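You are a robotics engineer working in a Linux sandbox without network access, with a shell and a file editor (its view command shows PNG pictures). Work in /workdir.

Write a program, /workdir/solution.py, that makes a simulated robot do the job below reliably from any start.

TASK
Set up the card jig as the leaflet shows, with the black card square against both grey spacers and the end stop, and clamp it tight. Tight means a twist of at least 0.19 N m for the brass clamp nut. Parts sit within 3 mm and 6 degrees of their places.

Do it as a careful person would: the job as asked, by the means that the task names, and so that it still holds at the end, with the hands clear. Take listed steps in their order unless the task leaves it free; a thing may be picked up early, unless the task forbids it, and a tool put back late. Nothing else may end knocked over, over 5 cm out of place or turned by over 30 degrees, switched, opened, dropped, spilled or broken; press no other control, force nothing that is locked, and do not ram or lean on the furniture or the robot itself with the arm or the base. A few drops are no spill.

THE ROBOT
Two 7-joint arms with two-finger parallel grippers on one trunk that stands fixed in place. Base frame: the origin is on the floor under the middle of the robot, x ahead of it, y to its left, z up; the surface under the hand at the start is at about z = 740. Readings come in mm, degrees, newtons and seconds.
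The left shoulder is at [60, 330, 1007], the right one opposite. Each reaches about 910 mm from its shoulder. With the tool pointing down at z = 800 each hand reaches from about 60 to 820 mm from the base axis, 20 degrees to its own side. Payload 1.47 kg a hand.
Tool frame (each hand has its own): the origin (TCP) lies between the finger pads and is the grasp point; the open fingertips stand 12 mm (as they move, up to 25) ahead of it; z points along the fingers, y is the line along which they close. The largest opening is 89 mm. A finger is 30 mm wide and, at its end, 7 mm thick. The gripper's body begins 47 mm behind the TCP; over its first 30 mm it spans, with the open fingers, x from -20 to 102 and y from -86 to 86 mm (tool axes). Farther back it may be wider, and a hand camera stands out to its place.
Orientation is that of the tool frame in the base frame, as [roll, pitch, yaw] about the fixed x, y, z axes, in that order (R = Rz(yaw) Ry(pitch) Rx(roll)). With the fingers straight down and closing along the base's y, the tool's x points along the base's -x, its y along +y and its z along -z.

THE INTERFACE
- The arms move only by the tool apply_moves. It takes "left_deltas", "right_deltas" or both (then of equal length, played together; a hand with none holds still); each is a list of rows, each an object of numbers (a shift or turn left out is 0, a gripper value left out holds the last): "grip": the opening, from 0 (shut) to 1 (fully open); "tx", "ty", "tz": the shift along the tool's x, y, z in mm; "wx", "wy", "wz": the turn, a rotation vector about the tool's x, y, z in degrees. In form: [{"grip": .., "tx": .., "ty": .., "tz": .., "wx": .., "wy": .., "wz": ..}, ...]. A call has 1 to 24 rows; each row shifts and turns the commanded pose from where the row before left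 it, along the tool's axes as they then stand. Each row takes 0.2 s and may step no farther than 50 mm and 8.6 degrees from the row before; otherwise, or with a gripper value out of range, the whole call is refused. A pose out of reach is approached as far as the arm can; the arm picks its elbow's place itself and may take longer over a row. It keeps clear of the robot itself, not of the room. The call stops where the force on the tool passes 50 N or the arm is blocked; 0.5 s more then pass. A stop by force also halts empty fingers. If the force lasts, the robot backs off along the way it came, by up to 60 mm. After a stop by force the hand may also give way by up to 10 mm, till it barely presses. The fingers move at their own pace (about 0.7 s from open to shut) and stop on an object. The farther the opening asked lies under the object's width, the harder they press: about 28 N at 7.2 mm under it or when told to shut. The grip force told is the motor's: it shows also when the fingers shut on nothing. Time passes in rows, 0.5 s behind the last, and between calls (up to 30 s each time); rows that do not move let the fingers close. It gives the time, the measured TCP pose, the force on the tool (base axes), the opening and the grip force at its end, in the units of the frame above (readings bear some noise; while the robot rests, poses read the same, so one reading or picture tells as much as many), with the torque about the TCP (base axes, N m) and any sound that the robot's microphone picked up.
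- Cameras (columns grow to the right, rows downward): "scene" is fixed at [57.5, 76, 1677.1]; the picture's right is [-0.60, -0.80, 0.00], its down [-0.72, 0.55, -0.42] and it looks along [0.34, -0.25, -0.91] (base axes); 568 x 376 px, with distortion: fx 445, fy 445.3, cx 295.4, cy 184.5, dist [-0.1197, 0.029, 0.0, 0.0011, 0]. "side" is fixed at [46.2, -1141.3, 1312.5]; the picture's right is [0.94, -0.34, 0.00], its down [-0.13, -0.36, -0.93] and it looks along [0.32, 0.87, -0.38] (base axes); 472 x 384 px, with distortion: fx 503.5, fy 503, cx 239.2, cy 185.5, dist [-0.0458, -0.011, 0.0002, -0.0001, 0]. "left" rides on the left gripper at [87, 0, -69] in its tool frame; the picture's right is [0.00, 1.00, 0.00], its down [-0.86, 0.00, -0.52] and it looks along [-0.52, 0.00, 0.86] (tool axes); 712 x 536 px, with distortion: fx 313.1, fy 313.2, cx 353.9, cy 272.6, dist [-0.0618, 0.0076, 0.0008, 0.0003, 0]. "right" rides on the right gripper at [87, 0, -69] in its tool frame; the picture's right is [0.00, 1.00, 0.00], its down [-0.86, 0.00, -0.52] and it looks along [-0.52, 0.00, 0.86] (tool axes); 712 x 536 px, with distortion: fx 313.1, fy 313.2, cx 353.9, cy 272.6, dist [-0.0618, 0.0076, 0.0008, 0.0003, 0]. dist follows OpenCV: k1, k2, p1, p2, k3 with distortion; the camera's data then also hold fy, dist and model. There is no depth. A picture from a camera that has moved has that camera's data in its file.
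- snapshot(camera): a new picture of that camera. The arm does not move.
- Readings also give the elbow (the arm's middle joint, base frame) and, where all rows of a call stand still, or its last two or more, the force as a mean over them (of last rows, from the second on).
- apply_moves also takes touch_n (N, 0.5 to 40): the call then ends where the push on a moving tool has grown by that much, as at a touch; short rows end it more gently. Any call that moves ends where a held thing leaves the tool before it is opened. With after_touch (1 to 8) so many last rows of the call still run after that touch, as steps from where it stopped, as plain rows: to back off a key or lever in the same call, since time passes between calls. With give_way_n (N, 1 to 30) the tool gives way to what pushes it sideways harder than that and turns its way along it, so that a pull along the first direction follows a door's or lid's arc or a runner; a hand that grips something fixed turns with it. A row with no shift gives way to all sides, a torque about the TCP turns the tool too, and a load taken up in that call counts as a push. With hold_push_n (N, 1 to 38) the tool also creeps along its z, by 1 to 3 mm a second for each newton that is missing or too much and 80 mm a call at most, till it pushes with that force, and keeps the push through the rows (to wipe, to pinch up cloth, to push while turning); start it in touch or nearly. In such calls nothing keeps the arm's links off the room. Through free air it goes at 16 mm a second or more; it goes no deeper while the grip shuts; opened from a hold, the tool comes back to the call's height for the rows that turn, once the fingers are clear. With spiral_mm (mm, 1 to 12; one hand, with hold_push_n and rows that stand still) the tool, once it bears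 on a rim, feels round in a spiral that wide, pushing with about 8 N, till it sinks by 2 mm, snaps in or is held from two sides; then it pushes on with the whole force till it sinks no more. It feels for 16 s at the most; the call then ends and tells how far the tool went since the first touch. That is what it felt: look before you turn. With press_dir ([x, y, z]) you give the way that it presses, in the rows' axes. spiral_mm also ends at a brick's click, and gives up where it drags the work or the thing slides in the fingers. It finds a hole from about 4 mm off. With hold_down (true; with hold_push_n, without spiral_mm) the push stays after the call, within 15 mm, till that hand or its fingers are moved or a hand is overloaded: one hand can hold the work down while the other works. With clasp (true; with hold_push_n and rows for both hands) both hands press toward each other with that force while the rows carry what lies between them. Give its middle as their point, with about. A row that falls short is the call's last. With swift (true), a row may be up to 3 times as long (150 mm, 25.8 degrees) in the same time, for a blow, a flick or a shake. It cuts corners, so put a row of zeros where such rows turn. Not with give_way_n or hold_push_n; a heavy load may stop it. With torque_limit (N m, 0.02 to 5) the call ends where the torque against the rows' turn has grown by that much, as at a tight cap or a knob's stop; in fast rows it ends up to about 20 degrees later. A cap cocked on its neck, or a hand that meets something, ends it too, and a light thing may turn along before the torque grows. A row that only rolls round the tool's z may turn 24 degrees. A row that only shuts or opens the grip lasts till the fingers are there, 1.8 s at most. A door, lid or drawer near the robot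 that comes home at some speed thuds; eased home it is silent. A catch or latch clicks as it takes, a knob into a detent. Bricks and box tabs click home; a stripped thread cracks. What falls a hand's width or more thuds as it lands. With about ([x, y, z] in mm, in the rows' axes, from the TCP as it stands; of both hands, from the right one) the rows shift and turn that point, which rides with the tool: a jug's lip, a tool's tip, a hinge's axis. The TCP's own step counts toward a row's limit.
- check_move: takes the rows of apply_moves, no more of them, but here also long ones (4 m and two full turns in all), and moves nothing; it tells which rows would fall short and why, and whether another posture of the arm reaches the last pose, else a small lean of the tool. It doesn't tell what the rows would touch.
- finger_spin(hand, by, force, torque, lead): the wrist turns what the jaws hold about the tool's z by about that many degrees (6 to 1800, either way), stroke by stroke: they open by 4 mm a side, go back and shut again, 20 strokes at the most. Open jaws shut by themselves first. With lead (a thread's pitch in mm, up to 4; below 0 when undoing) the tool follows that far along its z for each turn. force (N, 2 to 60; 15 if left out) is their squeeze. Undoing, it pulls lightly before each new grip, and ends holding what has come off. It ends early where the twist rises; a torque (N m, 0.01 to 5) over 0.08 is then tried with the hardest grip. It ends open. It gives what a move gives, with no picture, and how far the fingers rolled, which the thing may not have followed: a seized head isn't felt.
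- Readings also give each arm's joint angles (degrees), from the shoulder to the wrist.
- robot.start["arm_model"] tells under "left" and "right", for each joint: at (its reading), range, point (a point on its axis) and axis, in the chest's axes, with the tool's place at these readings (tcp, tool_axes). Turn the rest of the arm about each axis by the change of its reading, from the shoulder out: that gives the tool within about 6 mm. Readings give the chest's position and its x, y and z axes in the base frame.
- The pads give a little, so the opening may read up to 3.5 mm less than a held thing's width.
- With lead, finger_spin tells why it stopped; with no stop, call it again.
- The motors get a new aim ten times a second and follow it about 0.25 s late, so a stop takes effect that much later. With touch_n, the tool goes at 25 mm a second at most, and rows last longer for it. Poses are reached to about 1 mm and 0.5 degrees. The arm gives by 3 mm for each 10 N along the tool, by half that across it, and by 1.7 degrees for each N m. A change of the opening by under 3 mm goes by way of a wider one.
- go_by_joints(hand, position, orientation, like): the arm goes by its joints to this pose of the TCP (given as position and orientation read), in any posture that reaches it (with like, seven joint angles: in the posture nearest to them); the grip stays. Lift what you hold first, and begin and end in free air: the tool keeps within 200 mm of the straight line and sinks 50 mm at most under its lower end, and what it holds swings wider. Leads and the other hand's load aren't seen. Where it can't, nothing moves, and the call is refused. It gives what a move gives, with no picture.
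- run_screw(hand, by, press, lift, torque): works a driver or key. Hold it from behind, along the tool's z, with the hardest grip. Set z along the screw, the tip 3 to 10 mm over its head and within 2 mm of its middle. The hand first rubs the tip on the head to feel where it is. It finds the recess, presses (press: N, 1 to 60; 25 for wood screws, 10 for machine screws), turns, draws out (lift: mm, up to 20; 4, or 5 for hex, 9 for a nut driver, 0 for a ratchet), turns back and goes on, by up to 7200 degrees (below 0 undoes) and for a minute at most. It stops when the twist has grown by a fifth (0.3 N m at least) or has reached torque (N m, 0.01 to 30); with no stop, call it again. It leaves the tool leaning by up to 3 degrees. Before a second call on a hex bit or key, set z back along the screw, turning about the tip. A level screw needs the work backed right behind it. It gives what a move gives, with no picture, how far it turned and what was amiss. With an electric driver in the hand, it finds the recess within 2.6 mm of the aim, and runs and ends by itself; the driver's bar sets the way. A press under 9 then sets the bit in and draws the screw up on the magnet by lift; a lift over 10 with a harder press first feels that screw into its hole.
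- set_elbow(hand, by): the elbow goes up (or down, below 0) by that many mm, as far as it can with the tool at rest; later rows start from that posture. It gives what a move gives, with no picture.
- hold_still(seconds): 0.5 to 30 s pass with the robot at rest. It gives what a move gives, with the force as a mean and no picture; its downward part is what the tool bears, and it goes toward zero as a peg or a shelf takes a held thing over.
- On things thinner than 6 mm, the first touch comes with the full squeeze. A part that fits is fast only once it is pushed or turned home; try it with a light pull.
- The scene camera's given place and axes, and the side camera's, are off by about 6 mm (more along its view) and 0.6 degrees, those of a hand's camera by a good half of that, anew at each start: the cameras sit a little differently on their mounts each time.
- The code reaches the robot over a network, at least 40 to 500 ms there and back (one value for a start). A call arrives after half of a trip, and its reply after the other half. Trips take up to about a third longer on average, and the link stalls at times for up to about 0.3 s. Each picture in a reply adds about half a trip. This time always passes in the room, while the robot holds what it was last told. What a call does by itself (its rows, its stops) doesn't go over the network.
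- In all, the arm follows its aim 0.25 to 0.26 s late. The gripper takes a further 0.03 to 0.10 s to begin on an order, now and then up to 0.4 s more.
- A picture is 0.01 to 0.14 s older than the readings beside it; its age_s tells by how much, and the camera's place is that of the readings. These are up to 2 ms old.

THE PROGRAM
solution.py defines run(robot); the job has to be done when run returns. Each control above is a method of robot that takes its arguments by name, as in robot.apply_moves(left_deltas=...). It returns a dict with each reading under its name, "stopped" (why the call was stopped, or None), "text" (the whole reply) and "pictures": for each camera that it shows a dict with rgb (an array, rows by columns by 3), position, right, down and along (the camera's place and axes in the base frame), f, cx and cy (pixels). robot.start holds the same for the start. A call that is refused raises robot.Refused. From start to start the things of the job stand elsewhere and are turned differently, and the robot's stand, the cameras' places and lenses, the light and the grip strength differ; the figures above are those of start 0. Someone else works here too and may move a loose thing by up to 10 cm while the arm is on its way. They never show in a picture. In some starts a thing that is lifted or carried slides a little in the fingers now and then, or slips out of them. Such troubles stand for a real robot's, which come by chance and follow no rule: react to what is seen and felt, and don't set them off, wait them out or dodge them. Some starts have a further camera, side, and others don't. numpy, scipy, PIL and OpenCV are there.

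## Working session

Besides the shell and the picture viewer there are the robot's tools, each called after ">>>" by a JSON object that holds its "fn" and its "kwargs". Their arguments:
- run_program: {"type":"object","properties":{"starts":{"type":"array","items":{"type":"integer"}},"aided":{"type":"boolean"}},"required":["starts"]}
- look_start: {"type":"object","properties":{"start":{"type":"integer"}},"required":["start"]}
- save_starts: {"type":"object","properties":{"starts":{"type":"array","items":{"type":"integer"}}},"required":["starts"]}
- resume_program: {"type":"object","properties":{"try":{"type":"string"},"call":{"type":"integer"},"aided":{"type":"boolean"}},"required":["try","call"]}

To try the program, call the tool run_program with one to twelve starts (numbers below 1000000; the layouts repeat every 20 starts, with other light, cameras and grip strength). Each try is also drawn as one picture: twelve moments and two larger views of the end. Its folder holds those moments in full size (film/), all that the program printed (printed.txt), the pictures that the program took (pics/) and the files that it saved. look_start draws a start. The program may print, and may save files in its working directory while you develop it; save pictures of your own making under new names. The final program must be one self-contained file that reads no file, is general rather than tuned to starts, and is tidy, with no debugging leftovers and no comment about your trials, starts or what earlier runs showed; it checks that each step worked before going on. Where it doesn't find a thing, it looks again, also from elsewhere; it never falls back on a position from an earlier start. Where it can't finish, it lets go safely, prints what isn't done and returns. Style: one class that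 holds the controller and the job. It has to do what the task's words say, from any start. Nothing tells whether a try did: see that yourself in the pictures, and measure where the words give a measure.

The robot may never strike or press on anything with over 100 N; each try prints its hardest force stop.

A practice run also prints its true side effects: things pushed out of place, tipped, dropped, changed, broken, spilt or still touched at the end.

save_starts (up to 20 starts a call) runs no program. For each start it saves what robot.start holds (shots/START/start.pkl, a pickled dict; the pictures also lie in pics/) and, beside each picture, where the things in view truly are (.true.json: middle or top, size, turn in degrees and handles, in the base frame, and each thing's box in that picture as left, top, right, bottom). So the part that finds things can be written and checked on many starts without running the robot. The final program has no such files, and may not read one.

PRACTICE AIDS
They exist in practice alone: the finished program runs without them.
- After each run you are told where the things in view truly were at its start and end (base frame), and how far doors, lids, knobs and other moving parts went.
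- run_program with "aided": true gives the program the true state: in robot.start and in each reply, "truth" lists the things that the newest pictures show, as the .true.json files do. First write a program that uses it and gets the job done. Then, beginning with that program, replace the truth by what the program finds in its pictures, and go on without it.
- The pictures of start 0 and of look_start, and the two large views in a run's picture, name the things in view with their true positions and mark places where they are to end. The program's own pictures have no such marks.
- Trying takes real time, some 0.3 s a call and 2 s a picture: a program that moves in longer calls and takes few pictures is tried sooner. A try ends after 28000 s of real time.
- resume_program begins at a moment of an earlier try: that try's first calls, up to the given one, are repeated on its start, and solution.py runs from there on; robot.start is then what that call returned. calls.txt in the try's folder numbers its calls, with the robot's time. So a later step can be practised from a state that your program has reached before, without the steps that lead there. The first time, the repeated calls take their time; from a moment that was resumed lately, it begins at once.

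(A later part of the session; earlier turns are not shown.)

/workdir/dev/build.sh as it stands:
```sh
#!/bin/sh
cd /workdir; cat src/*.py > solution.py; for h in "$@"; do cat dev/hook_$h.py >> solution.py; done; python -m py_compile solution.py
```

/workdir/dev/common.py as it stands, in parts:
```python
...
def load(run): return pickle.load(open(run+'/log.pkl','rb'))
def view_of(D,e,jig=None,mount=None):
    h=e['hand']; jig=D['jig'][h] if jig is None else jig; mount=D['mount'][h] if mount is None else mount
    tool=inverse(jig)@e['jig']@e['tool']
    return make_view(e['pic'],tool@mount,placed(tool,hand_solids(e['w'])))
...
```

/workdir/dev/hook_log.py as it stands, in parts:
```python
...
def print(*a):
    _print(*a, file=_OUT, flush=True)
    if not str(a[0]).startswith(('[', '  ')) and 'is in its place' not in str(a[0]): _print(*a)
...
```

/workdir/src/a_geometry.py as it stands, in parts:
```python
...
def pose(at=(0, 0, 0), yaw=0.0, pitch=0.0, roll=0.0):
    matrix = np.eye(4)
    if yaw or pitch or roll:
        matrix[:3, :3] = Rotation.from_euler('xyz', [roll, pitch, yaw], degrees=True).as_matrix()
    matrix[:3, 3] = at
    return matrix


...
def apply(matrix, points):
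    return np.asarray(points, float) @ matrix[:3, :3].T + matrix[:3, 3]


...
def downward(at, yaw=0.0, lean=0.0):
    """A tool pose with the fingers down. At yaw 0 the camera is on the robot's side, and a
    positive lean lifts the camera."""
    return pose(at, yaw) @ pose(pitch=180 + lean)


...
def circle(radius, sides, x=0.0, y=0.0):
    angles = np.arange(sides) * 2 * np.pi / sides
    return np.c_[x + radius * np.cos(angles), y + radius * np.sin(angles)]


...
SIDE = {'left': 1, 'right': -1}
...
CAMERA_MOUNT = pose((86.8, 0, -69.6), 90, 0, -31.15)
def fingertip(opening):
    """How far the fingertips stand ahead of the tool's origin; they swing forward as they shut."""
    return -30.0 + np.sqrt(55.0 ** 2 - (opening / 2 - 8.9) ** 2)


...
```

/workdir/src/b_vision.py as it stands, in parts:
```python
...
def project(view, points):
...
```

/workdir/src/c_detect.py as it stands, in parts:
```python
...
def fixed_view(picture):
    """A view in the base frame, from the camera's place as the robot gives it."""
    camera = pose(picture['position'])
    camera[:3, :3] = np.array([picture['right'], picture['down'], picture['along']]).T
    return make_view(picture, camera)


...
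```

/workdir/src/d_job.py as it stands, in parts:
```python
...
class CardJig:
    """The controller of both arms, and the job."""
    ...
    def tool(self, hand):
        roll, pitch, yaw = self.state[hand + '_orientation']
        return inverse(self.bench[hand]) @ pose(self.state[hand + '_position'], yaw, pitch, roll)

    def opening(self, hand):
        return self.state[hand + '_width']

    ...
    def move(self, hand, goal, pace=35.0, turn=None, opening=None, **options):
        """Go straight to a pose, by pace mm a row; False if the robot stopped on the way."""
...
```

```bash
cd /workdir && cat src/b_vision.py
```

```text
# ---------------------------------------------------------------------------------- pictures

FAINT_EDGE = 0.35


def make_view(picture, camera, blind=()):
    """A picture with its camera's pose. blind lists the solids that stand in the camera's way."""
    image = cv2.GaussianBlur(picture['rgb'].astype(np.float32), (0, 0), 0.6)
    return SimpleNamespace(
        image=image, camera=camera, blind=list(blind), dist=np.array(picture['dist'], float),
        focal=np.array([picture['f'], picture['fy']]), centre=np.array([picture['cx'], picture['cy']]))


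def reframed(view, matrix):
    """The same view in another frame, into which the matrix leads."""
    return SimpleNamespace(**{**vars(view), 'camera': matrix @ view.camera, 'blind': placed(matrix, view.blind)})


def behind(view, solids):
    """The same view with more solids in the camera's way."""
    return SimpleNamespace(**{**vars(view), 'blind': view.blind + list(solids)})


def project(view, points):
    local = (points - view.camera[:3, 3]) @ view.camera[:3, :3]
    x, y = np.moveaxis(local[..., :2] / np.maximum(local[..., 2:], 1e-3), -1, 0)
    k1, k2, p1, p2, k3 = view.dist
    r2 = np.minimum(x * x + y * y, 3.0)
    radial = 1 + r2 * (k1 + r2 * (k2 + r2 * k3))
    bent = np.stack([x * radial + 2 * p1 * x * y + p2 * (r2 + 2 * x * x),
                     y * radial + 2 * p2 * x * y + p1 * (r2 + 2 * y * y)], -1)
    return bent * view.focal + view.centre


def sample(view, pixels):
    pixels = np.clip(pixels, -10, 5000).astype(np.float32)
    return cv2.remap(view.image, pixels[..., 0], pixels[..., 1], cv2.INTER_CUBIC, borderMode=cv2.BORDER_REPLICATE)


def colours_at(view, points):
    return sample(view, project(view, points)[None])[0]


def in_sight(view, points):
    flat = points.reshape(-1, 3)
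    pixels = project(view, flat)
    inside = ((pixels > 4) & (pixels < np.array(view.image.shape[1::-1]) - 5)).all(1)
    return (inside & ~hidden(flat, view.camera[:3, 3], view.blind)).reshape(points.shape[:-1])


def find_edges(view, points, directions, reach):
    """Search the picture across model edges, up to reach pixels to each side. Gives the pixels of
    the edges found, their normals and their contrast, which is 1 or more for a clear edge."""
    pixels = project(view, points)
    along = project(view, points + 0.1 * directions) - pixels
    along /= norm(along, axis=1, keepdims=True) + 1e-9
    normals = along[:, ::-1] * (-1, 1)
    offsets = np.arange(-reach - 1, reach + 1.01, 0.5)
    lines = pixels[:, None] + offsets[:, None] * normals[:, None]
    profile = sum(sample(view, lines + shift * along[:, None]) for shift in (-1, 0, 1)) / 3
    change = profile[:, 2:] - profile[:, :-2]
    contrast = norm(2 * change - change.mean(-1, keepdims=True), axis=-1)
    before, middle, after = contrast[:, :-2], contrast[:, 1:-1], contrast[:, 2:]
    peaks = np.sqrt(middle) * ((middle > before) & (middle >= after)) * np.exp(-0.5 * (offsets[2:-2] / reach) ** 2)
    best = np.arange(len(pixels)), peaks.argmax(1)
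    curve = np.minimum(before[best] - 2 * middle[best] + after[best], -1e-6)
    offset = offsets[2:-2][best[1]] + 0.25 * np.clip((before[best] - after[best]) / curve, -1, 1)
    clear = 7 + 0.08 * profile[:, 2:-2][best].mean(-1)
    return pixels + offset[:, None] * normals, normals, middle[best] * (peaks[best] > 0) / clear


def showing(part, matrix, view):
    """The rows of the part's edges that the view shows."""
    edges = part.edges
    eye = apply(inverse(matrix), view.camera[:3, 3])
    sight = eye - edges[:, :3]
    one, other = ((sight * edges[:, i:i + 3]).sum(1) / norm(sight, axis=1) for i in (6, 9))
    edges = edges[np.where(edges[:, 12] > 0, np.maximum(one, other) > edges[:, 12], one * other < 0)]
    if not part.symmetric:
        cores = [(frame, half - 0.3, is_round) for frame, half, is_round in part.solids]
        edges = edges[~hidden(edges[:, :3], eye, cores)]
    return edges[in_sight(view, apply(matrix, edges[:, :3]))]


def evidence(part, matrix, view):
    """For each edge sample that the view should show: how well the picture bears it out, from 0
    to 1, and the direction in which it faces in the picture."""
    edges = showing(part, matrix, view)
    if not len(edges):
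        return np.zeros(0), np.zeros(0)
    points = apply(matrix, edges[:, :3])
    pixels, normals, contrast = find_edges(view, points, edges[:, 3:6] @ matrix[:3, :3].T, 1.5)
    near = np.abs(((project(view, points) - pixels) * normals).sum(1)) < 0.9
    outward = normals * np.sign(((pixels - project(view, matrix[:3, 3])) * normals).sum(1))[:, None]
    return near * np.minimum(contrast, 1) ** 2, np.arctan2(outward[:, 1], outward[:, 0])


def fit_part(part, guess, views, spread, reaches=(6, 4, 2.5, 1.5), axes=None):
    """Fit the part's edges to the views. spread says how far the pose may be expected to lie from
    the guess, as shifts along and turns about the given axes (those of the views' frame if none).
    Gives the pose and its support: the share of the part's edges that the pictures bear out."""
    pivot = pose(guess[:3, 3])
    if axes is not None:
        pivot[:3, :3] = axes[:3, :3]
    rest = inverse(pivot) @ guess
    step, prior = np.zeros(6), 1 / np.array(spread, float) ** 2
    for reach in reaches:
        matrix = pivot @ nudge(step) @ rest
        matches = []
        for view in views:
            edges = showing(part, matrix, view)
            if len(edges):
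                pixels, normals, contrast = find_edges(
                    view, apply(matrix, edges[:, :3]), edges[:, 3:6] @ matrix[:3, :3].T, reach)
                good = contrast > FAINT_EDGE
                matches.append((view, edges[good, :3], pixels[good], normals[good]))
        if sum(len(match[1]) for match in matches) < 15:
            return guess, 0.0

        def misses(trial):
            moved = pivot @ nudge(trial) @ rest
            return np.concatenate([((project(view, apply(moved, points)) - pixels) * normals).sum(1)
                                   for view, points, pixels, normals in matches])

        for _ in range(4):
            miss = misses(step)
            slope = np.stack([(misses(step + 0.01 * unit) - miss) / 0.01 for unit in np.eye(6)], 1)
            weight = 1 / (1 + (miss / max(0.4, reach / 4)) ** 2)
            step -= np.linalg.solve((slope.T * weight) @ slope + np.diag(prior),
                                    (slope.T * weight) @ miss + prior * step)
    matrix = pivot @ nudge(step) @ rest
    borne_out = np.concatenate([evidence(part, matrix, view)[0] for view in views])
    return matrix, borne_out.sum() / max(len(borne_out), 20)


def fit_resting(part, guess, views, floors):
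    """Fit a loose part: as lying squarely on one of the floors, unless the views show that it leans."""
    free, support = fit_part(part, guess, views, (4, 4, 3, 3, 3, 4))
    rest = nearest_rest(part, free)
    yaw = step_of(free @ inverse(rest))[5]
    floor = floor_under(free[None, :3, 3], floors + [CARD_REST] * (part is CARD))[0]
    level = pose((*free[:2, 3], floor), yaw) @ rest
    level, level_support = fit_part(part, level, views, (4, 4, 0.2, 0.05, 0.05, 4))
    return (level, level_support) if level_support > support - 0.07 else (free, support)


def plate_outline(eye):
    """Points and directions along those sides of the plate whose top edge stands against the board."""
    corners = np.c_[rectangle(*PLATE_SIZE), np.full(4, -0.2)]
    rows = []
    for start, end in zip(corners, np.roll(corners, -1, axis=0)):
        if np.cross(end - start, eye - start)[2] > -1000:
            rows += edge(start, end, (0, 0, 1), (0, 0, 1), margin=6)[::2]
    return np.array(rows)[:, :3], np.array(rows)[:, 3:6]


def woodiness(view, jig):
    """The view with an image that is zero on the grey plate, however it is lit, and high on wood."""
    spots = apply(jig, [(x, y, 0) for x in range(-55, 56, 5) for y in range(-70, 71, 5)])
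    colours = colours_at(view, spots[in_sight(view, spots)])
    ratio = np.median(colours[:, 0] / np.maximum(colours[:, 2], 1))
    warm = view.image[..., 0] - ratio * view.image[..., 2]
    return SimpleNamespace(**{**vars(view), 'image': np.dstack([warm + 100] * 3)})


def fit_plate(views, jig, calibrating=False):
    """Fit the plate's pose to views of it and, when calibrating from several sides, the hand
    camera's place on its mount. Gives the correction to the mount, the plate's pose and the share
    of the plate's edges that the pictures bear out."""
    views = [woodiness(view, jig) for view in views]
    cameras = [view.camera for view in views]
    spread = np.array([4, 4, 6, 0.5, 0.5, 0.5, 30, 30, 2, 10, 0.5] if calibrating else
                      [0.01] * 6 + [3, 3, 0.3, 2, 0.1])
    values = np.zeros(11)       # the mount's shift and turn, the plate's shift and yaw, the edges' bias

    def arrange(trial):
        for view, camera in zip(views, cameras):
            view.camera = camera @ nudge(trial[:6])
        return jig @ pose(trial[6:9], trial[9])

    for reach in (16, 10, 6, 3, 2):
        plate, matches, count = arrange(values), [], 0
        for view in views:
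            points, directions = plate_outline(apply(inverse(plate), view.camera[:3, 3]))
            seen = in_sight(view, apply(plate, points))
            pixels, normals, contrast = find_edges(view, apply(plate, points), directions @ plate[:3, :3].T, reach)
            good = seen & (contrast > FAINT_EDGE)
            matches.append((view, points[good], pixels[good], normals[good]))
            count += seen.sum()

        def misses(trial):
            moved = arrange(trial)
            return np.concatenate([((project(view, apply(moved, points)) - pixels) * normals).sum(1) + trial[10]
                                   for view, points, pixels, normals in matches] + [trial / spread])

        values = least_squares(misses, values, loss='cauchy', f_scale=max(0.4, reach / 5)).x
    return nudge(values[:6]), arrange(values), np.sum(np.abs(misses(values)[:-11]) < 1) / max(count, 1)


def leaflet_frame(foot, lean, yaw):
    """The leaflet's frame: x points out of its back, z up along it."""
    return pose((foot, 0, TABLE_TOP), yaw) @ pose(pitch=lean)


def find_leaflet(views):
    """Find the leaflet's plane as the one on which the other views show the same print as the
    first. Gives the solids that the hands have to keep out of."""
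    grid = np.array([[(0, y, z) for y in range(-150, 151, 2)] for z in range(12, 100, 2)], float)

    def agreement(values):
        points = apply(leaflet_frame(*values), grid)
        seen = [in_sight(view, points) for view in views]
        prints = [cv2.GaussianBlur(sample(view, project(view, points)).mean(-1), (0, 0), 1) for view in views]
        shared = [(seen[0] & other_seen, other) for other_seen, other in zip(seen[1:], prints[1:])]
        likeness = [np.corrcoef(prints[0][both], other[both])[0, 1] for both, other in shared if both.sum() > 600]
        return np.nan_to_num(np.mean(likeness)) if likeness else 0.0

    start = max(((foot, 30.0, 0.0) for foot in range(110, 260, 4)), key=agreement)
    simplex = np.vstack([start, start + np.diag([4.0, 3.0, 2.0])])
    best = minimize(lambda values: (values - start) ** 2 @ (0, 0.001, 0.004) - agreement(values), start,
                    method='Nelder-Mead', options={'initial_simplex': simplex, 'xatol': 0.2, 'fatol': 1e-3})
    frame = leaflet_frame(*best.x) if -best.fun > 0.6 else leaflet_frame(135, 30, 0)    # as near as it can stand
    return placed(frame, [block((-4, -215, -10), (200, 210, 320))])
```

```bash
cd /workdir && cat src/c_detect.py; cat dev/pv.py dev/offline.py
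```

```text
# ---------------------------------------------------------------------------------- finding things

def fixed_view(picture):
    """A view in the base frame, from the camera's place as the robot gives it."""
    camera = pose(picture['position'])
    camera[:3, :3] = np.array([picture['right'], picture['down'], picture['along']]).T
    return make_view(picture, camera)


def ground_grid(low, high, z, pitch):
    """Points on a level plane; rows go along y and columns along x."""
    x, y = np.meshgrid(np.arange(low[0], high[0], pitch), np.arange(low[1], high[1], pitch))
    return np.dstack([x, y, np.full_like(x, z)])


def spot_plate(view):
    """Look for the grey plate on the wooden board. Gives a score up to 1 and the plate's pose."""
    grid = ground_grid((150, -550), (900, 450), PLATE_HEIGHT, 3.0)
    image = sample(view, project(view, grid))
    warmth = ((image[..., 0] - image[..., 2]) / (image.sum(-1) + 60)).astype(np.float32)
    seen = in_sight(view, grid).astype(np.float32)
    patch = ground_grid((-126, -126), (127, 127), 0, 3.0)
    best = 0.0, np.eye(4)
    for yaw in range(-40, 41, 4):
        out = (np.abs(apply(pose(yaw=-yaw), patch)[..., :2]) - np.array(PLATE_SIZE) / 2).max(-1)
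        inner, rim = (out < -2).astype(np.float32), ((out > 2) & (out < 14)).astype(np.float32)
        means, spread, share = [], 0.0, 1.0
        for mask in (inner, rim):
            count = np.maximum(cv2.filter2D(seen, -1, mask, borderType=cv2.BORDER_CONSTANT), 1)
            mean, square = (cv2.filter2D(seen * warmth ** power, -1, mask, borderType=cv2.BORDER_CONSTANT) / count
                            for power in (1, 2))
            means.append(mean)
            spread = spread + np.maximum(square - mean ** 2, 0)
            share = np.minimum(share, count / mask.sum())
        step = np.maximum(means[1] - means[0], 0)
        score = step ** 2 / (step ** 2 + 2 * spread + 0.002) * (share > 0.85)
        top = np.unravel_index(score.argmax(), score.shape)
        if score[top] > best[0]:
            best = score[top], pose(grid[top], yaw)
    return best


def find_white(view):
    """The colour that white takes in this camera, judged by the wood round the plate."""
    points = ground_grid((-100, -190), (85, 185), BOARD_TOP, 4.0).reshape(-1, 3)
    points = points[(floor_under(points, SURFACES + POSTS + [PLATE, CARD_REST]) == BOARD_TOP) & in_sight(view, points)]
    return np.median(colours_at(view, points), axis=0) / (0.94, 0.84, 0.68)


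def warmth_of(colours):
    return (colours[..., 0] - colours[..., 2]) / (colours.mean(-1) + 0.15)


def has_colour(colours, name):
    """Which of the colours, given as shares of white, go by this name. Brass and the
    glossy card may shine white."""
    red, green, blue = np.moveaxis(colours, -1, 0)
    light = colours.mean(-1)
    warm, greenish = warmth_of(colours), (green - (red + blue) / 2) / (light + 0.15)
    plain = (np.abs(warm + 0.02) < 0.15) & (np.abs(greenish) < 0.1)
    return {'blue': warm < -0.5,
            'yellow': (warm > 0.5) & (greenish > 0.2),
            'brass': ((warm > 0.05) & (greenish > -0.02) & (light > 0.15)) | (light > 0.95),
            'black': (colours.max(-1) < 0.3) | plain,
            'white': plain & (light > 0.6),
            'grey': plain & (light > 0.3)}[name]


MAP_LEVEL, MAP_PITCH = -4.0, 1.5
SURE, DOUBTFUL = 0.7, 0.52      # bars for a part's likeness


def aim_of(view):
    """The middle of what a hand camera sees of the bench, past the fingers."""
    eye, sight = view.camera[:3, 3], view.camera[:3, :3] @ (0, -0.15, 1)
    return (eye + sight * (MAP_LEVEL - eye[2]) / sight[2])[:2]


def edge_field(tones):
    """The directions of an image's edges as doubled angles; their size goes up to 1 for a clear edge."""
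    doubled = -(np.atleast_3d(cv2.Sobel(tones, -1, 1, 0) + 1j * cv2.Sobel(tones, -1, 0, 1)) ** 2).sum(-1)
    return doubled / (np.abs(doubled) + 0.1)


def make_map(view, white, reach):
    """The view as seen from straight above, within reach of the point that it looks at. It holds
    the colours, the places near dark spots, the edges, and the outlines of deep brass."""
    eye, middle = view.camera[:3, 3], aim_of(view)
    grid = ground_grid(middle - reach, middle + reach, MAP_LEVEL, MAP_PITCH)
    seen = in_sight(view, grid)
    colours = (sample(view, project(view, grid)) / white).astype(np.float32)
    light = colours.max(-1)
    dark = (light < 0.65 * cv2.morphologyEx(light, cv2.MORPH_CLOSE, np.ones((9, 9)))) | (light < 0.2) | ~seen
    tones = np.sqrt(np.maximum(colours, 0) + 0.02)
    brass = cv2.morphologyEx(np.clip(warmth_of(colours), 0.5, 0.85), cv2.MORPH_CLOSE, np.ones((5, 5)))
    edges, outlines = (gaussian_filter(edge_field(image) * seen, 1)
                       for image in (2 * tones - tones.mean(-1, keepdims=True), brass))
    return SimpleNamespace(eye=eye, white=white, grid=grid, seen=seen, colours=colours, edges=edges,
                           outlines=outlines, dark=cv2.dilate(dark.astype(np.uint8), np.ones((3, 3))) > 0)


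def map_cells(chart, places, points):
    """The map's rows and columns in which the points show, once shifted to each of the places."""
    x, y, z = ((places[:, i, None] - chart.eye[i]).astype(np.float32) + points[:, i].astype(np.float32)
               for i in range(3))
    scale = np.float32((MAP_LEVEL - chart.eye[2]) / MAP_PITCH) / z
    corner = ((chart.eye - chart.grid[0, 0]) / MAP_PITCH + 0.5).astype(np.float32)
    return (np.clip(y * scale + corner[1], 0, chart.seen.shape[0] - 1).astype(int),
            np.clip(x * scale + corner[0], 0, chart.seen.shape[1] - 1).astype(int))


def edge_match(chart, part, matrix, places):
    """How well the map follows the part's edges and holes, with its pose shifted to each place.
    The worst of its four sides counts as much as all of them together."""
    scores = np.zeros(len(places))
    field = chart.outlines if part is NUT and tilt(matrix) > 35 else chart.edges    # its rim shines in stripes
    holes = np.array([(x, 0, part.size[2] / 2) for x in part.holes if matrix[2, 2] > 0.8]).reshape(-1, 3)
    likely = chart.dark[map_cells(chart, places, apply(matrix, holes))].all(1)
    places, edges = places[likely], part.edges[::3]
    points = apply(matrix, edges[:, :3])
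    along, one, other = (edges[:, i:i + 3] @ matrix[:3, :3].T for i in (3, 6, 9))
    sight = chart.eye - places
    one, other = (sight @ normal.T > (points * normal).sum(1) for normal in (one, other))
    shown = (one != other) | (one & (edges[:, 12] > 0))
    slant = (sight[:, :2] @ (1, 1j) / sight[:, 2]).astype(np.complex64)
    along = (along[:, :2] @ (1, 1j)).astype(np.complex64) - slant[:, None] * along[:, 2].astype(np.float32)
    length = np.abs(along) + 1e-6
    agreement = (field[map_cells(chart, places, points)] * along.conj() ** 2).real / length
    level = (edges[:, :3] / part.size)[:, np.argsort(np.abs(matrix[2, :3]))[:2]]
    sides = np.eye(4, dtype=np.float32)[2 * np.abs(level).argmax(1) + (level.sum(1) > 0)]
    matched, lengths = (agreement * shown) @ sides, (length * shown) @ sides + 1e-3
    scores[likely] = (matched.sum(1) / lengths.sum(1) + (matched / lengths).min(1)) / 2
    return scores


def likeness(part, matrix, view, white):
    """How much the view looks like the part at this pose, from 0 to 1. Its edges, its colour, its
    holes and each of its sides all have to be there; the sides the more so where no hole shows."""
    if in_sight(view, apply(matrix, part.edges[:, :3])).mean() < 0.75:
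        return 0.0
    borne_out, facing = evidence(part, matrix, view)
    frame, half, _ = part.solids[0]
    body = apply(matrix @ frame, np.array(list(product((-0.6, -0.3, 0.3, 0.6), repeat=3))) * half)
    marks = [borne_out.mean(), has_colour(colours_at(view, body) / white, part.colour).mean() + 0.4]
    holes = part.holes if matrix[2, 2] > 0.8 else ()
    for x in holes:
        spots = apply(matrix, np.c_[np.vstack([(x, 0), circle(6.5, 8, x)]), np.full(9, part.size[2] / 2)])
        light = colours_at(view, spots).mean(-1)
        marks.append(1.4 - light[0] / max(np.median(light[1:]), 1))
    for angle in np.arange(8) * np.pi / 4:
        side = borne_out[np.cos(facing - angle) > 0.6]
        marks.append((side.mean() if len(side) > 2 else 0.3) + (0.5 if holes else 0.2))
    return min(marks)


def shows_hub(nut, view):
    """Whether a nut that seems to stand upright is upside down: its top is then not one even face."""
    rings = [apply(nut, np.c_[circle(radius, 24), np.full(24, NUT.size[2] / 2)]) for radius in (5.5, 7, 8.5, 10)]
    light = np.array([colours_at(view, ring).mean(-1) for ring in rings])
    return nut[2, 2] > 0.8 and np.abs(np.diff(light, axis=0)).sum(0).mean() > 0.14 * light.mean()


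def guesses(part, rest, chart, cells, floors, taken):
    """The likeliest poses of a part that lies in the given way and shows at one of the map's cells."""
    places = []
    for level in {frame[2, 3] + half[2] for frame, half, _ in floors}:
        middles = cells + (chart.eye - cells) * (level + rest[2, 3] - MAP_LEVEL) / (chart.eye[2] - MAP_LEVEL)
        middles = middles[floor_under(middles, floors) == level]
        places.append(middles[clearance(middles, taken) > 0] - rest[:3, 3])
    places = np.vstack(places)
    spin = 1 if part.is_round and tilt(rest) < 1 else 180 if part.symmetric and tilt(rest) % 90 < 1 else 360
    yaws = range(0, spin, 10)
    scores = np.array([edge_match(chart, part, pose(yaw=yaw) @ rest, places) for yaw in yaws])
    best = scores.max(0)
    for rank in range(5):
        if best.max(initial=0) < 0.14:
            break
        top = best.argmax()
        for flip in range(0, spin if rank < 2 else 1, 180):
            yield pose(places[top], yaws[scores[:, top].argmax()] + flip) @ rest
        best[norm(places - places[top], axis=1) < 8] = 0


def spot(part, rests, chart, view, floors, taken, bar):
    """Find the parts of this kind that lie on the floors in one of the given ways, but not inside
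    the taken solids. Gives the poses whose likeness is over the bar."""
    coloured = cv2.blur((has_colour(chart.colours, part.colour) & chart.seen).astype(np.float32),
                        (int(part.size[1] / MAP_PITCH) | 1,) * 2)
    busy = cv2.blur(np.abs(chart.edges), (int(1.2 * part.size[0] / MAP_PITCH) | 1,) * 2)
    cells = chart.grid[::2, ::2][((coloured > 0.35) & (busy > 0.08))[::2, ::2]]
    fits = []
    for i, rest in enumerate(rests):
        for guess in guesses(part, rest, chart, cells, floors + [CARD_REST] * (part is CARD), taken):
            if i < len(part.rests):
                square, _ = fit_part(part, guess, [view], (4, 4, 2, 0.3, 0.3, 6))
                fits.append((likeness(part, square, view, chart.white) + 0.03, square))
            for rounds in range(3):
                guess, support = fit_part(part, guess, [view], (4, 4, 3, 6, 6, 6))
                if not 0.3 + 0.1 * rounds < support < 0.9:
                    break
            fits.append((likeness(part, guess, view, chart.white), guess))
    found = []
    for mark, matrix in sorted(fits, key=lambda fit: -fit[0]):
        if mark > bar and not inside(part, matrix, taken, 3) and not any(
                same_place(part, matrix, other) for other in found):
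            found.append(matrix @ pose(roll=180) if part is NUT and shows_hub(matrix, view) else matrix)
    return found


@cache
def leanings(part, steep):
    """Ways in which the part may lean on something, with its lowest point on the floor."""
    rolls = (22, 45, 68) if part is CLAMP or steep else (22,) if part.is_round else (15,)
    rolls += tuple(-roll for roll in rolls if part is CLAMP)
    turns = [pose(roll=roll) for roll in rolls]
    if not part.is_round:
        turns += [pose(pitch=pitch) @ part.rests[0] for pitch in ((15, 32, 50) if steep else (15,))]
    if steep and part in (STOP, CLAMP):
        turns += [pose(pitch=pitch) @ part.rests[1] for pitch in (22, 45)]
    return [raised(turn, -apply(turn, part.edges[:, :3])[:, 2].min()) for turn in turns]


def survey(parts, sought, view, white, reach, floors, taken, bar):
    """Find loose parts of these kinds in a view, as (part, pose). Pale parts that lean or lie on
    their side take long to find: of those, only the kind that is sought is looked for in that way."""
    chart = make_map(view, white, reach)
    found = []
    for part in sorted(parts, key=lambda part: -part.size[0]):
        rests = part.rests + leanings(part, part is sought) if part in (sought, RISER, CLAMP) else part.rests[:1]
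        others = [solid for other, matrix in found for solid in placed(matrix, other.solids)]
        poses = spot(part, rests, chart, behind(view, others), floors, taken + others, bar if part is sought else SURE)
        found += [(part, matrix) for matrix in poses]
    return found
# pv.py RUN out.png idx... : pictures of a run, cropped round a truth name or whole
exec(open('/workdir/dev/common.py').read())
D=load('/workdir/runs/'+sys.argv[1]); ims=[];labs=[]
name=sys.argv[2]
for i in map(int,sys.argv[3:]):
    e=D['log'][i]; v=view_of(D,e)
    if name=='-': ims.append(cv2.resize(v.image,None,fx=.6,fy=.6,interpolation=cv2.INTER_AREA)); labs.append(i); continue
    ts=[t for t in e['truth'] if t['name']==name]
    if not ts: continue
    t=ts[0]; m=inverse(D['jig'][e['hand']])@pose(t['centre'])
    print(i,e['by'],t['centre'],t['yaw'],t['tilt'],t['size'],m[:3,3])
    ims.append(crop(v,m,PN[name],half=70,n=400,dots=False)); labs.append(i)
montage(ims,'/workdir/dev/o.png',3,1.0,labs)
exec(open('/workdir/dev/common.py').read()); exec(open('/workdir/src/d_job.py').read())
def f6(m): return np.r_[m[:3,3],Rotation.from_matrix(m[:3,:3]).as_euler('xyz',degrees=True)].round(1)
def offline(run,n,loose=()):
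    D=load('/workdir/runs/'+run); j=CardJig(SimpleNamespace(start={}))
    j.bench=D['jig']; j.mount=D['mount']; j.leaflet=D['leaflet']; j.active='right'
    j.white={h:find_white(view_of(D,[x for x in D['log'] if x['hand']==h][0])) for h in SIDE if any(x['hand']==h for x in D['log'])}
    j.seated=[(s.part,s.seat) for s in STEPS[:n]]; j.loose=list(loose)
    return j,D
def show(h): print({k:(f6(v) if isinstance(v,np.ndarray) else getattr(v,'name',v)) for k,v in vars(h).items()})
```

```bash
cd /workdir && grep -n "changed by as mu" runs/024_start122/log.txt | tail -14 | cut -c1-260; python dev/pv.py 024_start122 'toe clamp' 49 50 51 54 57 60
```

```text
81:      call 103 apply_moves ['_send2', 'move', 'shift'] {'stopped': 'stopped in row 12 (left hand): the force on the tool changed by as muc'} F [-0.9, 0.4, 0.0] w 29.1
149:      call 198 apply_moves ['_send2', 'move', 'shift'] {'stopped': 'stopped in row 6 (left hand): the force on the tool changed by as much'} F [0.1, 0.0, 0.0] w 53.9
164:      call 210 apply_moves ['_send2', 'move', 'shift'] {'stopped': 'stopped in row 8 (right hand): the force on the tool changed by as muc'} F [0.3, 0.2, 0.8] w 0.0
192:      call 246 apply_moves ['_send2', 'move', 'take'] {'stopped': 'stopped in row 4 (right hand): the force on the tool changed by as muc'} F [0.9, 1.6, 0.2] w 28.9
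200:      call 258 apply_moves ['_send2', 'move', 'take'] {'stopped': 'stopped in row 2 (right hand): the force on the tool changed by as muc'} F [0.6, -0.4, 0.1] w 29.2
208:      call 272 apply_moves ['_send2', 'move', 'take'] {'stopped': 'stopped in row 4 (left hand): the force on the tool changed by as much'} F [0.3, 0.9, -0.7] w 28.8
217:      call 291 apply_moves ['_send2', 'move', 'take'] {'stopped': 'stopped in row 3 (left hand): the force on the tool changed by as much'} F [3.0, 1.1, -1.0] w 28.6
226:      call 307 apply_moves ['_send2', 'move', 'take'] {'stopped': 'stopped in row 2 (right hand): the force on the tool changed by as muc'} F [-0.4, -1.2, 0.8] w 28.8
234:      call 319 apply_moves ['_send2', 'move', 'take'] {'stopped': 'stopped in row 3 (right hand): the force on the tool changed by as muc'} F [0.8, 0.4, 0.0] w 29.2
242:      call 335 apply_moves ['_send2', 'move', 'take'] {'stopped': 'stopped in row 3 (left hand): the force on the tool changed by as much'} F [2.4, 0.3, -1.8] w 28.4
251:      call 352 apply_moves ['_send2', 'move', 'take'] {'stopped': 'stopped in row 3 (left hand): the force on the tool changed by as much'} F [0.3, -1.2, 0.8] w 28.9
260:      call 371 apply_moves ['_send2', 'move', 'take'] {'stopped': 'stopped in row 3 (right hand): the force on the tool changed by as muc'} F [4.0, 0.0, -1.1] w 28.1
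268:      call 383 apply_moves ['_send2', 'move', 'take'] {'stopped': 'stopped in row 2 (right hand): the force on the tool changed by as muc'} F [-0.5, -0.2, 0.2] w 29.2
276:      call 396 apply_moves ['_send2', 'move', 'take'] {'stopped': 'stopped in row 3 (left hand): the force on the tool changed by as much'} F [2.8, 1.0, -0.6] w 28.3
49 ['look_at', 'inspect', 'g', 'search'] [398.0, -111.0, 758.0] -100.0 1 [69.0, 22.0, 21.0] [ 25.39 -60.43  -0.97]
50 ['look_at', 'inspect', 'g', 'search'] [398.0, -111.0, 758.0] -100.0 1 [69.0, 22.0, 21.0] [ 25.39 -60.43  -0.97]
51 ['take', 'g', 'place', 'run'] [398.0, -111.0, 758.0] -100.0 1 [69.0, 22.0, 21.0] [ 25.39 -60.43  -0.97]
54 ['take', 'g', 'place', 'run'] [398.0, -111.0, 758.0] -100.0 1 [69.0, 22.0, 21.0] [ 25.39 -60.43  -0.97]
57 ['take', 'g', 'place', 'run'] [398.0, -111.0, 758.0] -100.0 1 [69.0, 22.0, 21.0] [ 25.39 -60.59  -1.62]
60 ['take', 'g', 'place', 'run'] [398.0, -111.0, 758.0] -100.0 1 [69.0, 22.0, 21.0] [ 25.39 -60.59  -1.62]
```

View /workdir/dev/o.png

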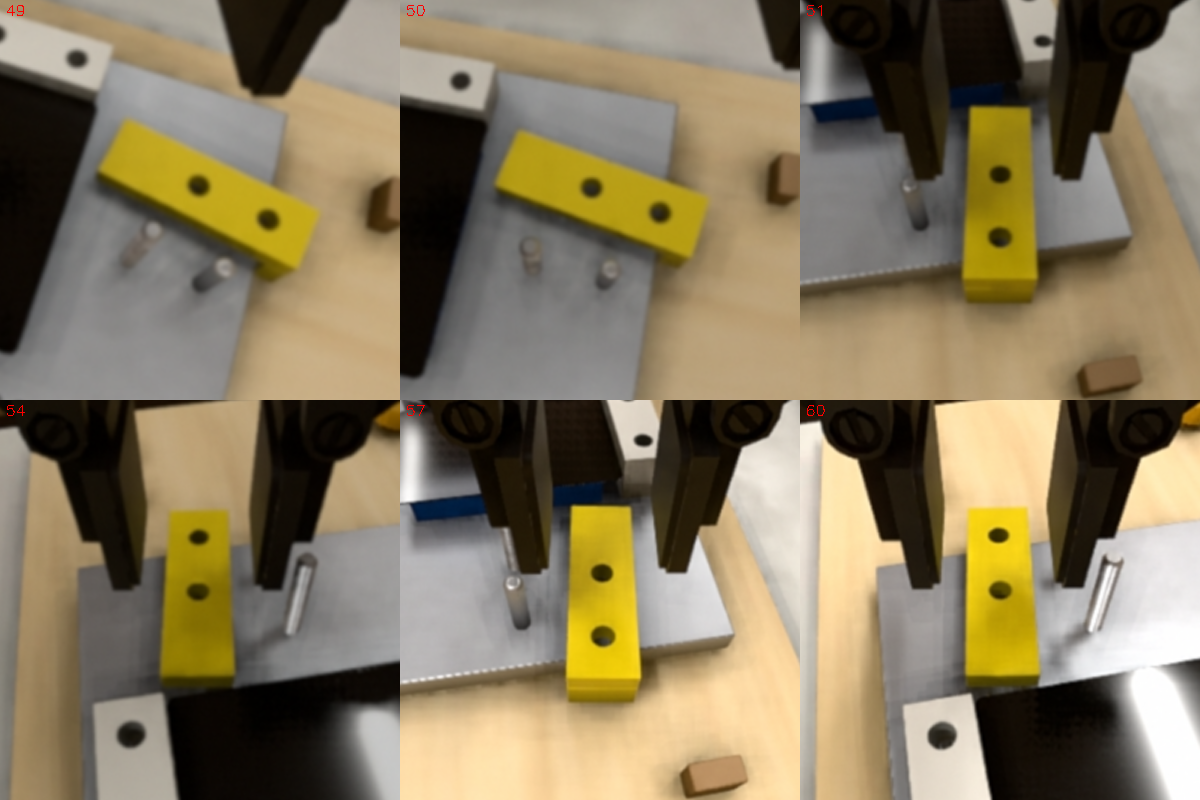

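```bash
cd /workdir && cat > dev/t47.py <<'E'
exec(open('/workdir/dev/common.py').read())
D=load('/workdir/runs/024_start122'); ims=[]
for i in (51,60):
    e=D['log'][i]; v=view_of(D,e); tool=e['tool']; w=e['w']; half=w/2; tip=fingertip(w)
    S=4; im=cv2.resize(np.clip(v.image*2.2,0,255),None,fx=S,fy=S,interpolation=cv2.INTER_CUBIC).astype(np.uint8)
    for s in (1,-1):
      for x,c in ((15,(255,0,0)),):
        for out in (0,4,8,12,16):
            for up in (0,10,20,30,40):
                p=project(v,apply(tool,[(x,s*(half+out),tip-up)]))[0]
                cv2.circle(im,(int((p[0]+.5)*S),int((p[1]+.5)*S)),2,c,-1)
    c=project(v,apply(tool,[(15,0,tip-25)]))[0]*S
    ims.append(im[int(c[1]-330):int(c[1]+270),int(c[0]-550):int(c[0]+550)])
cv2.imwrite('/workdir/dev/o.png',np.vstack(ims)[...,::-1])
E
python dev/t47.py
```

```text
(no output)
```

View /workdir/dev/o.png

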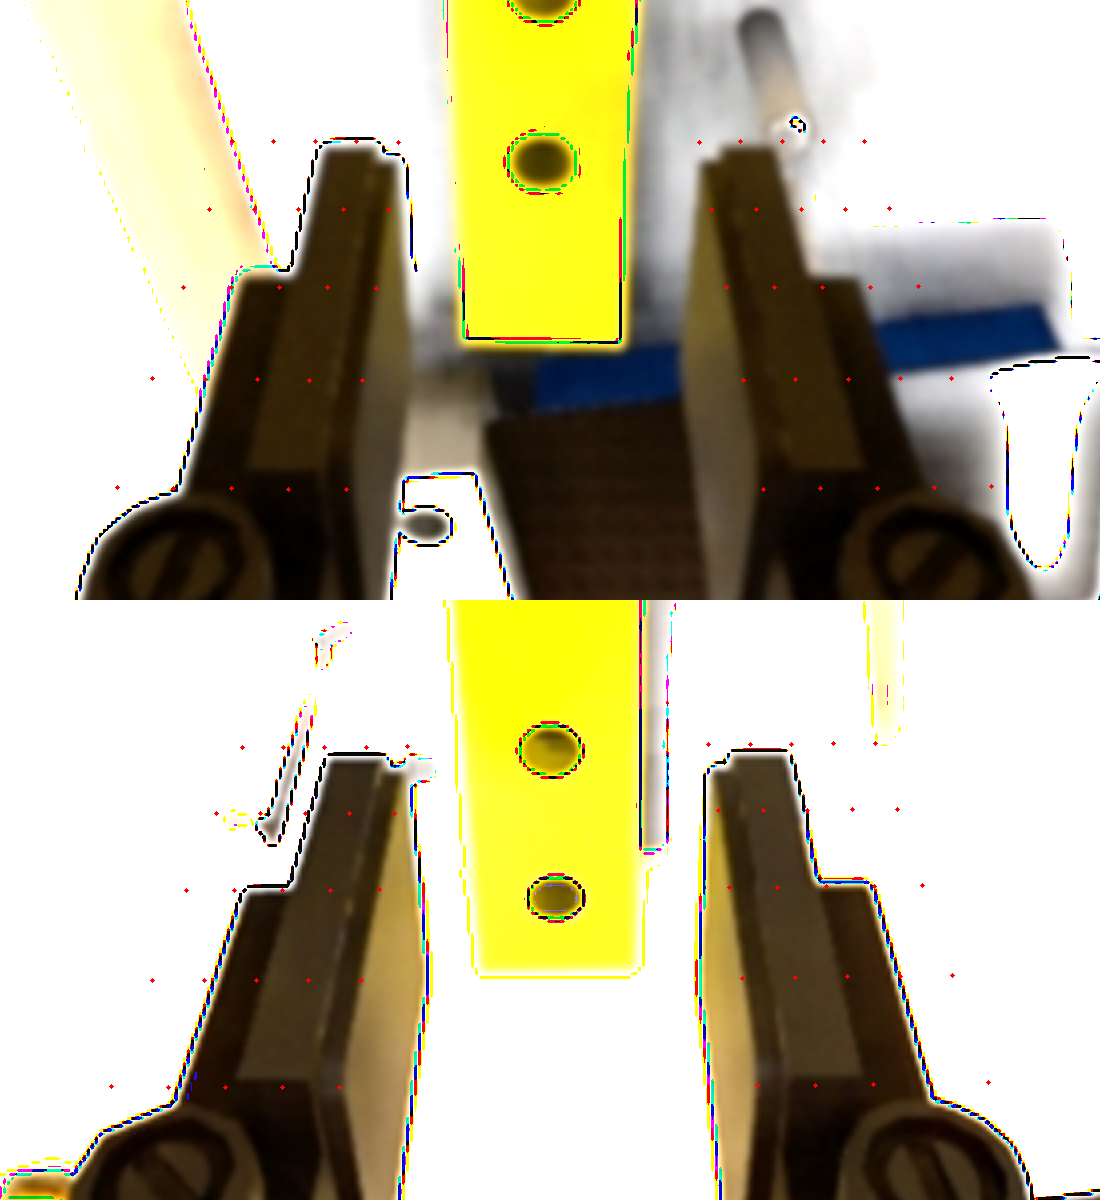

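```bash
cd /workdir && cat > dev/t47.py <<'E'
exec(open('/workdir/dev/common.py').read())
D=load('/workdir/runs/024_start122'); ims=[]
ws=[(i,e['hand'],round(e['w'],1)) for i,e in enumerate(D['log'])]
print(ws)
sel=[49,51]+[i for i,e in enumerate(D['log']) if e['hand']=='right' and 45<e['w']<65][:1]
for i in sel:
    e=D['log'][i]; v=view_of(D,e); tool=e['tool']; w=e['w']; half=w/2; tip=fingertip(w)
    S=8; im=np.clip(cv2.resize((np.clip(v.image,0,255)/255)**0.5*255,None,fx=S,fy=S,interpolation=cv2.INTER_CUBIC),0,255).astype(np.uint8)
    row=[]
    for s in (1,-1):
        for x,c,out,up in ((15,(255,0,0),11.5,19.5),(12,(0,255,0),12.6,16.4),(9,(0,0,255),13.7,13.3),(15,(255,0,255),7,0)):
            p=project(v,apply(tool,[(x,s*(half+out),tip-up)]))[0]
            cv2.circle(im,(int((p[0]+.5)*S),int((p[1]+.5)*S)),3,c,-1)
        c=project(v,apply(tool,[(15,s*(half+8),tip-13)]))[0]*S
        row.append(im[int(c[1]-200):int(c[1]+200),int(c[0]-250):int(c[0]+250)])
    ims.append(np.hstack(row))
cv2.imwrite('/workdir/dev/o.png',np.vstack(ims)[...,::-1])
E
python dev/t47.py
```

```text
[(0, 'right', 88.5), (1, 'right', 88.5), (2, 'right', 88.5), (3, 'right', 88.5), (4, 'right', 88.5), (5, 'left', 88.7), (6, 'left', 88.7), (7, 'left', 88.7), (8, 'left', 88.7), (9, 'left', 88.7), (10, 'left', 88.7), (11, 'left', 88.7), (12, 'left', 86.1), (13, 'left', 72.3), (14, 'left', 76.4), (15, 'left', 88.5), (16, 'left', 88.5), (17, 'left', 43.2), (18, 'left', 28.4), (19, 'left', 33.6), (20, 'left', 88.6), (21, 'left', 88.6), (22, 'left', 42.9), (23, 'left', 29.1), (24, 'left', 34.1), (25, 'right', 88.5), (26, 'right', 88.5), (27, 'left', 62.1), (28, 'right', 88.5), (29, 'right', 88.5), (30, 'right', 88.5), (31, 'right', 88.5), (32, 'right', 88.5), (33, 'left', 62.1), (34, 'left', 48.2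), (35, 'left', 52.7), (36, 'left', 88.9), (37, 'left', 88.9), (38, 'left', 68.1), (39, 'left', 88.8), (40, 'left', 88.8), (41, 'left', 68.0), (42, 'left', 53.9), (43, 'left', 58.8), (44, 'right', 88.5), (45, 'right', 89.2), (46, 'right', 89.2), (47, 'right', 89.2), (48, 'right', 28.9), (49, 'right', 88.8), (50, 'right', 88.8), (51, 'right', 28.9), (52, 'right', 88.4), (53, 'right', 88.4), (54, 'right', 29.2), (55, 'right', 88.8), (56, 'right', 88.8), (57, 'left', 28.8), (58, 'right', 88.8), (59, 'right', 88.8), (60, 'left', 28.8), (61, 'right', 88.8), (62, 'right', 88.8), (63, 'right', 28.8), (64, 'right', 88.4), (65, 'right', 88.4), (66, 'right', 29.2), (67, 'right', 88.4), (68, 'right', 88.4), (69, 'left', 28.6), (70, 'right', 88.4), (71, 'right', 88.4), (72, 'left', 28.9), (73, 'right', 88.4), (74, 'right', 88.4), (75, 'right', 28.9), (76, 'right', 88.3), (77, 'right', 88.3), (78, 'right', 29.2), (79, 'right', 88.8), (80, 'right', 88.8), (81, 'left', 28.9)]
```

View /workdir/dev/o.png

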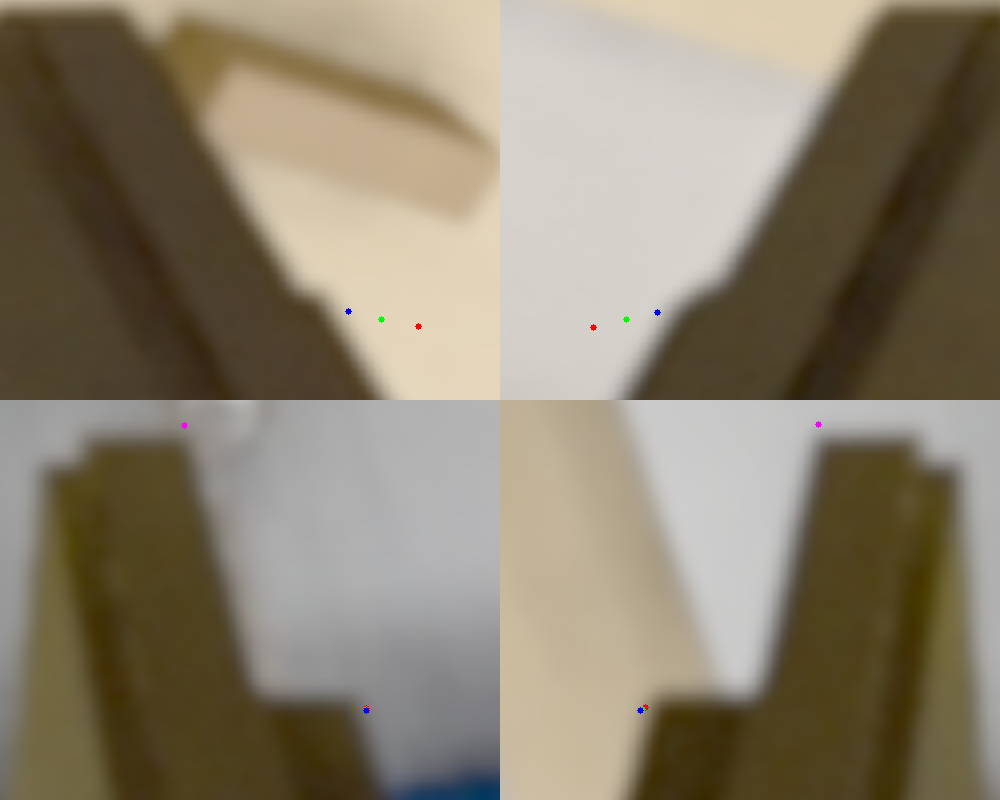

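```bash
cd /workdir && cat > dev/hook_finger.py <<'E'

def run(robot):
    import pickle
    job = CardJig(robot); job.bench = dict.fromkeys(SIDE, np.eye(4))
    out = []
    target = np.array([430, 60, 1000.0])
    job.move('left', downward(target, 0), 30, opening=30)
    sight = np.array([0, 1, -0.15]); sight /= norm(sight)
    cam = np.eye(4); cam[:3, 2] = sight; cam[:3, 0] = (-1, 0, 0); cam[:3, 1] = np.cross(cam[:3, 2], cam[:3, 0])
    cam[:3, 3] = target + (0, 0, 0) - 200 * sight
    goal = cam @ inverse(CAMERA_MOUNT)
    for flip in (0, 180):
        goal = cam @ pose(yaw=flip) @ inverse(CAMERA_MOUNT)
        if goal[2, 2] < -0.3: break
    print(goal.round(2))
    job.move('right', goal, 30)
    print(job.state['text'][:600])
    for yaw in (0, 45, 90):
        job.move('left', downward(target, yaw), 30)
        job.state = robot.hold_still(seconds=0.6)
        out.append((robot.snapshot(camera='right')['pictures']['right'], job.tool('left'), job.tool('right'), job.opening('left')))
    pickle.dump(out, open('finger.pkl', 'wb'))
E
sh dev/build.sh finger
```

```text
(no output)
```

>>> {"fn": "run_program", "kwargs": {"starts": [0], "aided": true}}

```text
start 0: the program ran to its end; ended at 14 s after 11 calls; force stops 0; side effects: none; picture: runs/025_start0/film.png
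truly, at the start (base frame, mm): riser block middle [359.0, -3.0, 754.0], turned -88.0 degrees; end stop middle [437.0, -280.0, 758.0], turned 176.0 degrees; grey spacer middle [549.0, 136.0, 748.0], turned 4.0 degrees; grey spacer middle [559.0, 82.0, 748.0], turned 3.0 degrees; metal card middle [463.0, -5.0, 760.0], turned -90.0 degrees; toe clamp middle [553.0, -277.0, 745.0], turned -69.0 degrees; brass clamp nut middle [322.0, -262.0, 755.0], turned 23.0 degrees; cup stem middle [455.0, 145.0, 770.0], turned -90.0 degrees; hose fitting middle [455.0, 85.0, 765.0], turned -90.0 degrees; guide bush middle [347.0, 185.0, 758.0], turned -90.0 degrees; flange disc middle [365.0, 100.0, 752.0], turned -80.0 degrees; suction cup middle [347.0, 245.0, 759.0], turned -90.0 degrees; flange stand middle [437.0, 288.0, 787.0], turned -90.0 degrees; suction head board middle [415.0, 275.0, 755.0], turned -90.0 degrees; jig plate middle [422.0, -151.0, 771.0], turned -90.0 degrees; steel flange nut middle [347.0, 305.0, 755.0], turned -90.0 degrees
truly, at the end (base frame, mm): riser block middle [359.0, -3.0, 754.0], turned -88.0 degrees; end stop middle [437.0, -280.0, 758.0], turned 176.0 degrees; grey spacer middle [549.0, 136.0, 748.0], turned 4.0 degrees; grey spacer middle [559.0, 82.0, 748.0], turned 3.0 degrees; metal card middle [463.0, -5.0, 760.0], turned -90.0 degrees; toe clamp middle [553.0, -277.0, 745.0], turned -69.0 degrees; brass clamp nut middle [322.0, -262.0, 755.0], turned 23.0 degrees; hose fitting middle [455.0, 85.0, 765.0], turned -90.0 degrees; cup stem middle [455.0, 145.0, 770.0], turned -90.0 degrees; flange disc middle [365.0, 100.0, 752.0], turned -80.0 degrees; guide bush middle [347.0, 185.0, 758.0], turned -90.0 degrees; suction cup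 middle [347.0, 245.0, 759.0], turned -90.0 degrees; jig plate middle [422.0, -151.0, 771.0], turned -90.0 degrees; card jig board middle [415.0, -155.0, 751.0], turned -90.0 degrees; suction head board middle [415.0, 275.0, 755.0], turned -90.0 degrees; flange stand middle [437.0, 288.0, 787.0], turned -90.0 degrees
[[-0.00000e+00 -1.00000e+00  0.00000e+00  4.30000e+02]
 [-6.40000e-01  0.00000e+00  7.70000e-01 -2.88000e+01]
 [-7.70000e-01  0.00000e+00 -6.40000e-01  1.05203e+03]
 [ 0.00000e+00  0.00000e+00  0.00000e+00  1.00000e+00]]
time_s: 5.4
left_position: [429.6, 61.4, 999.1]
left_orientation: [-179.9, 0.0, -179.8]
left_contact_force: [0.9, -0.1, -0.2]
left_moment: [0.0, -0.01, -0.01]
left_width: 29.8
left_grasp_force: 0.1
left_joint angles: [43.8, -3.6, -7.6, 115.6, -0.4, 67.9, -143.5]
left_elbow: [89.1, 309.5, 1303.1]
right_position: [425.9, -50.5, 1053.3]
right_orientation: [179.8, 44.4, -101.0]
right_contact_force: [-0.7, -0.3, -0.1]
right_moment: [-0.02, 0.02, 0.01]
right_width: 88.8
right_grasp_force: 0.0
right_joint angles: [139.1, -116.0, -46.4, 132.9, -85.5, 94.6, -175.7]
right_elbow: [294.4, -483.1, 911.7]
r
```

```bash
cd /workdir && cat > dev/t48.py <<'E'
exec(open('/workdir/dev/common.py').read())
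import pickle
out=pickle.load(open('/workdir/runs/025_start0/finger.pkl','rb')); ims=[]
for pic,L,R,w in out:
    v=fixed_view(pic); half=w/2; tip=fingertip(w); S=4
    im=np.clip(cv2.resize((np.clip(pic['rgb'].astype(np.float32),0,255)/255)**0.5*255,None,fx=S,fy=S,interpolation=cv2.INTER_CUBIC),0,255).astype(np.uint8)
    c=project(v,apply(L,[(0,0,tip-35)]))[0]*S
    ims.append(im[int(c[1]-350):int(c[1]+350),int(c[0]-300):int(c[0]+300)])
    print(apply(inverse(L),v.camera[:3,3]), norm(project(v,apply(L,[(0,0,0)]))-project(v,apply(L,[(0,0,10)])))*S/10)
cv2.imwrite('/workdir/dev/o.png',np.hstack(ims)[...,::-1])
E
python dev/t48.py
```

```text
[  24.37 -219.55  -42.82] 5.438502274673216
[ 172.09 -136.92  -43.28] 5.45859230187654
[220.4   26.74 -42.12] 5.420885249823771
```

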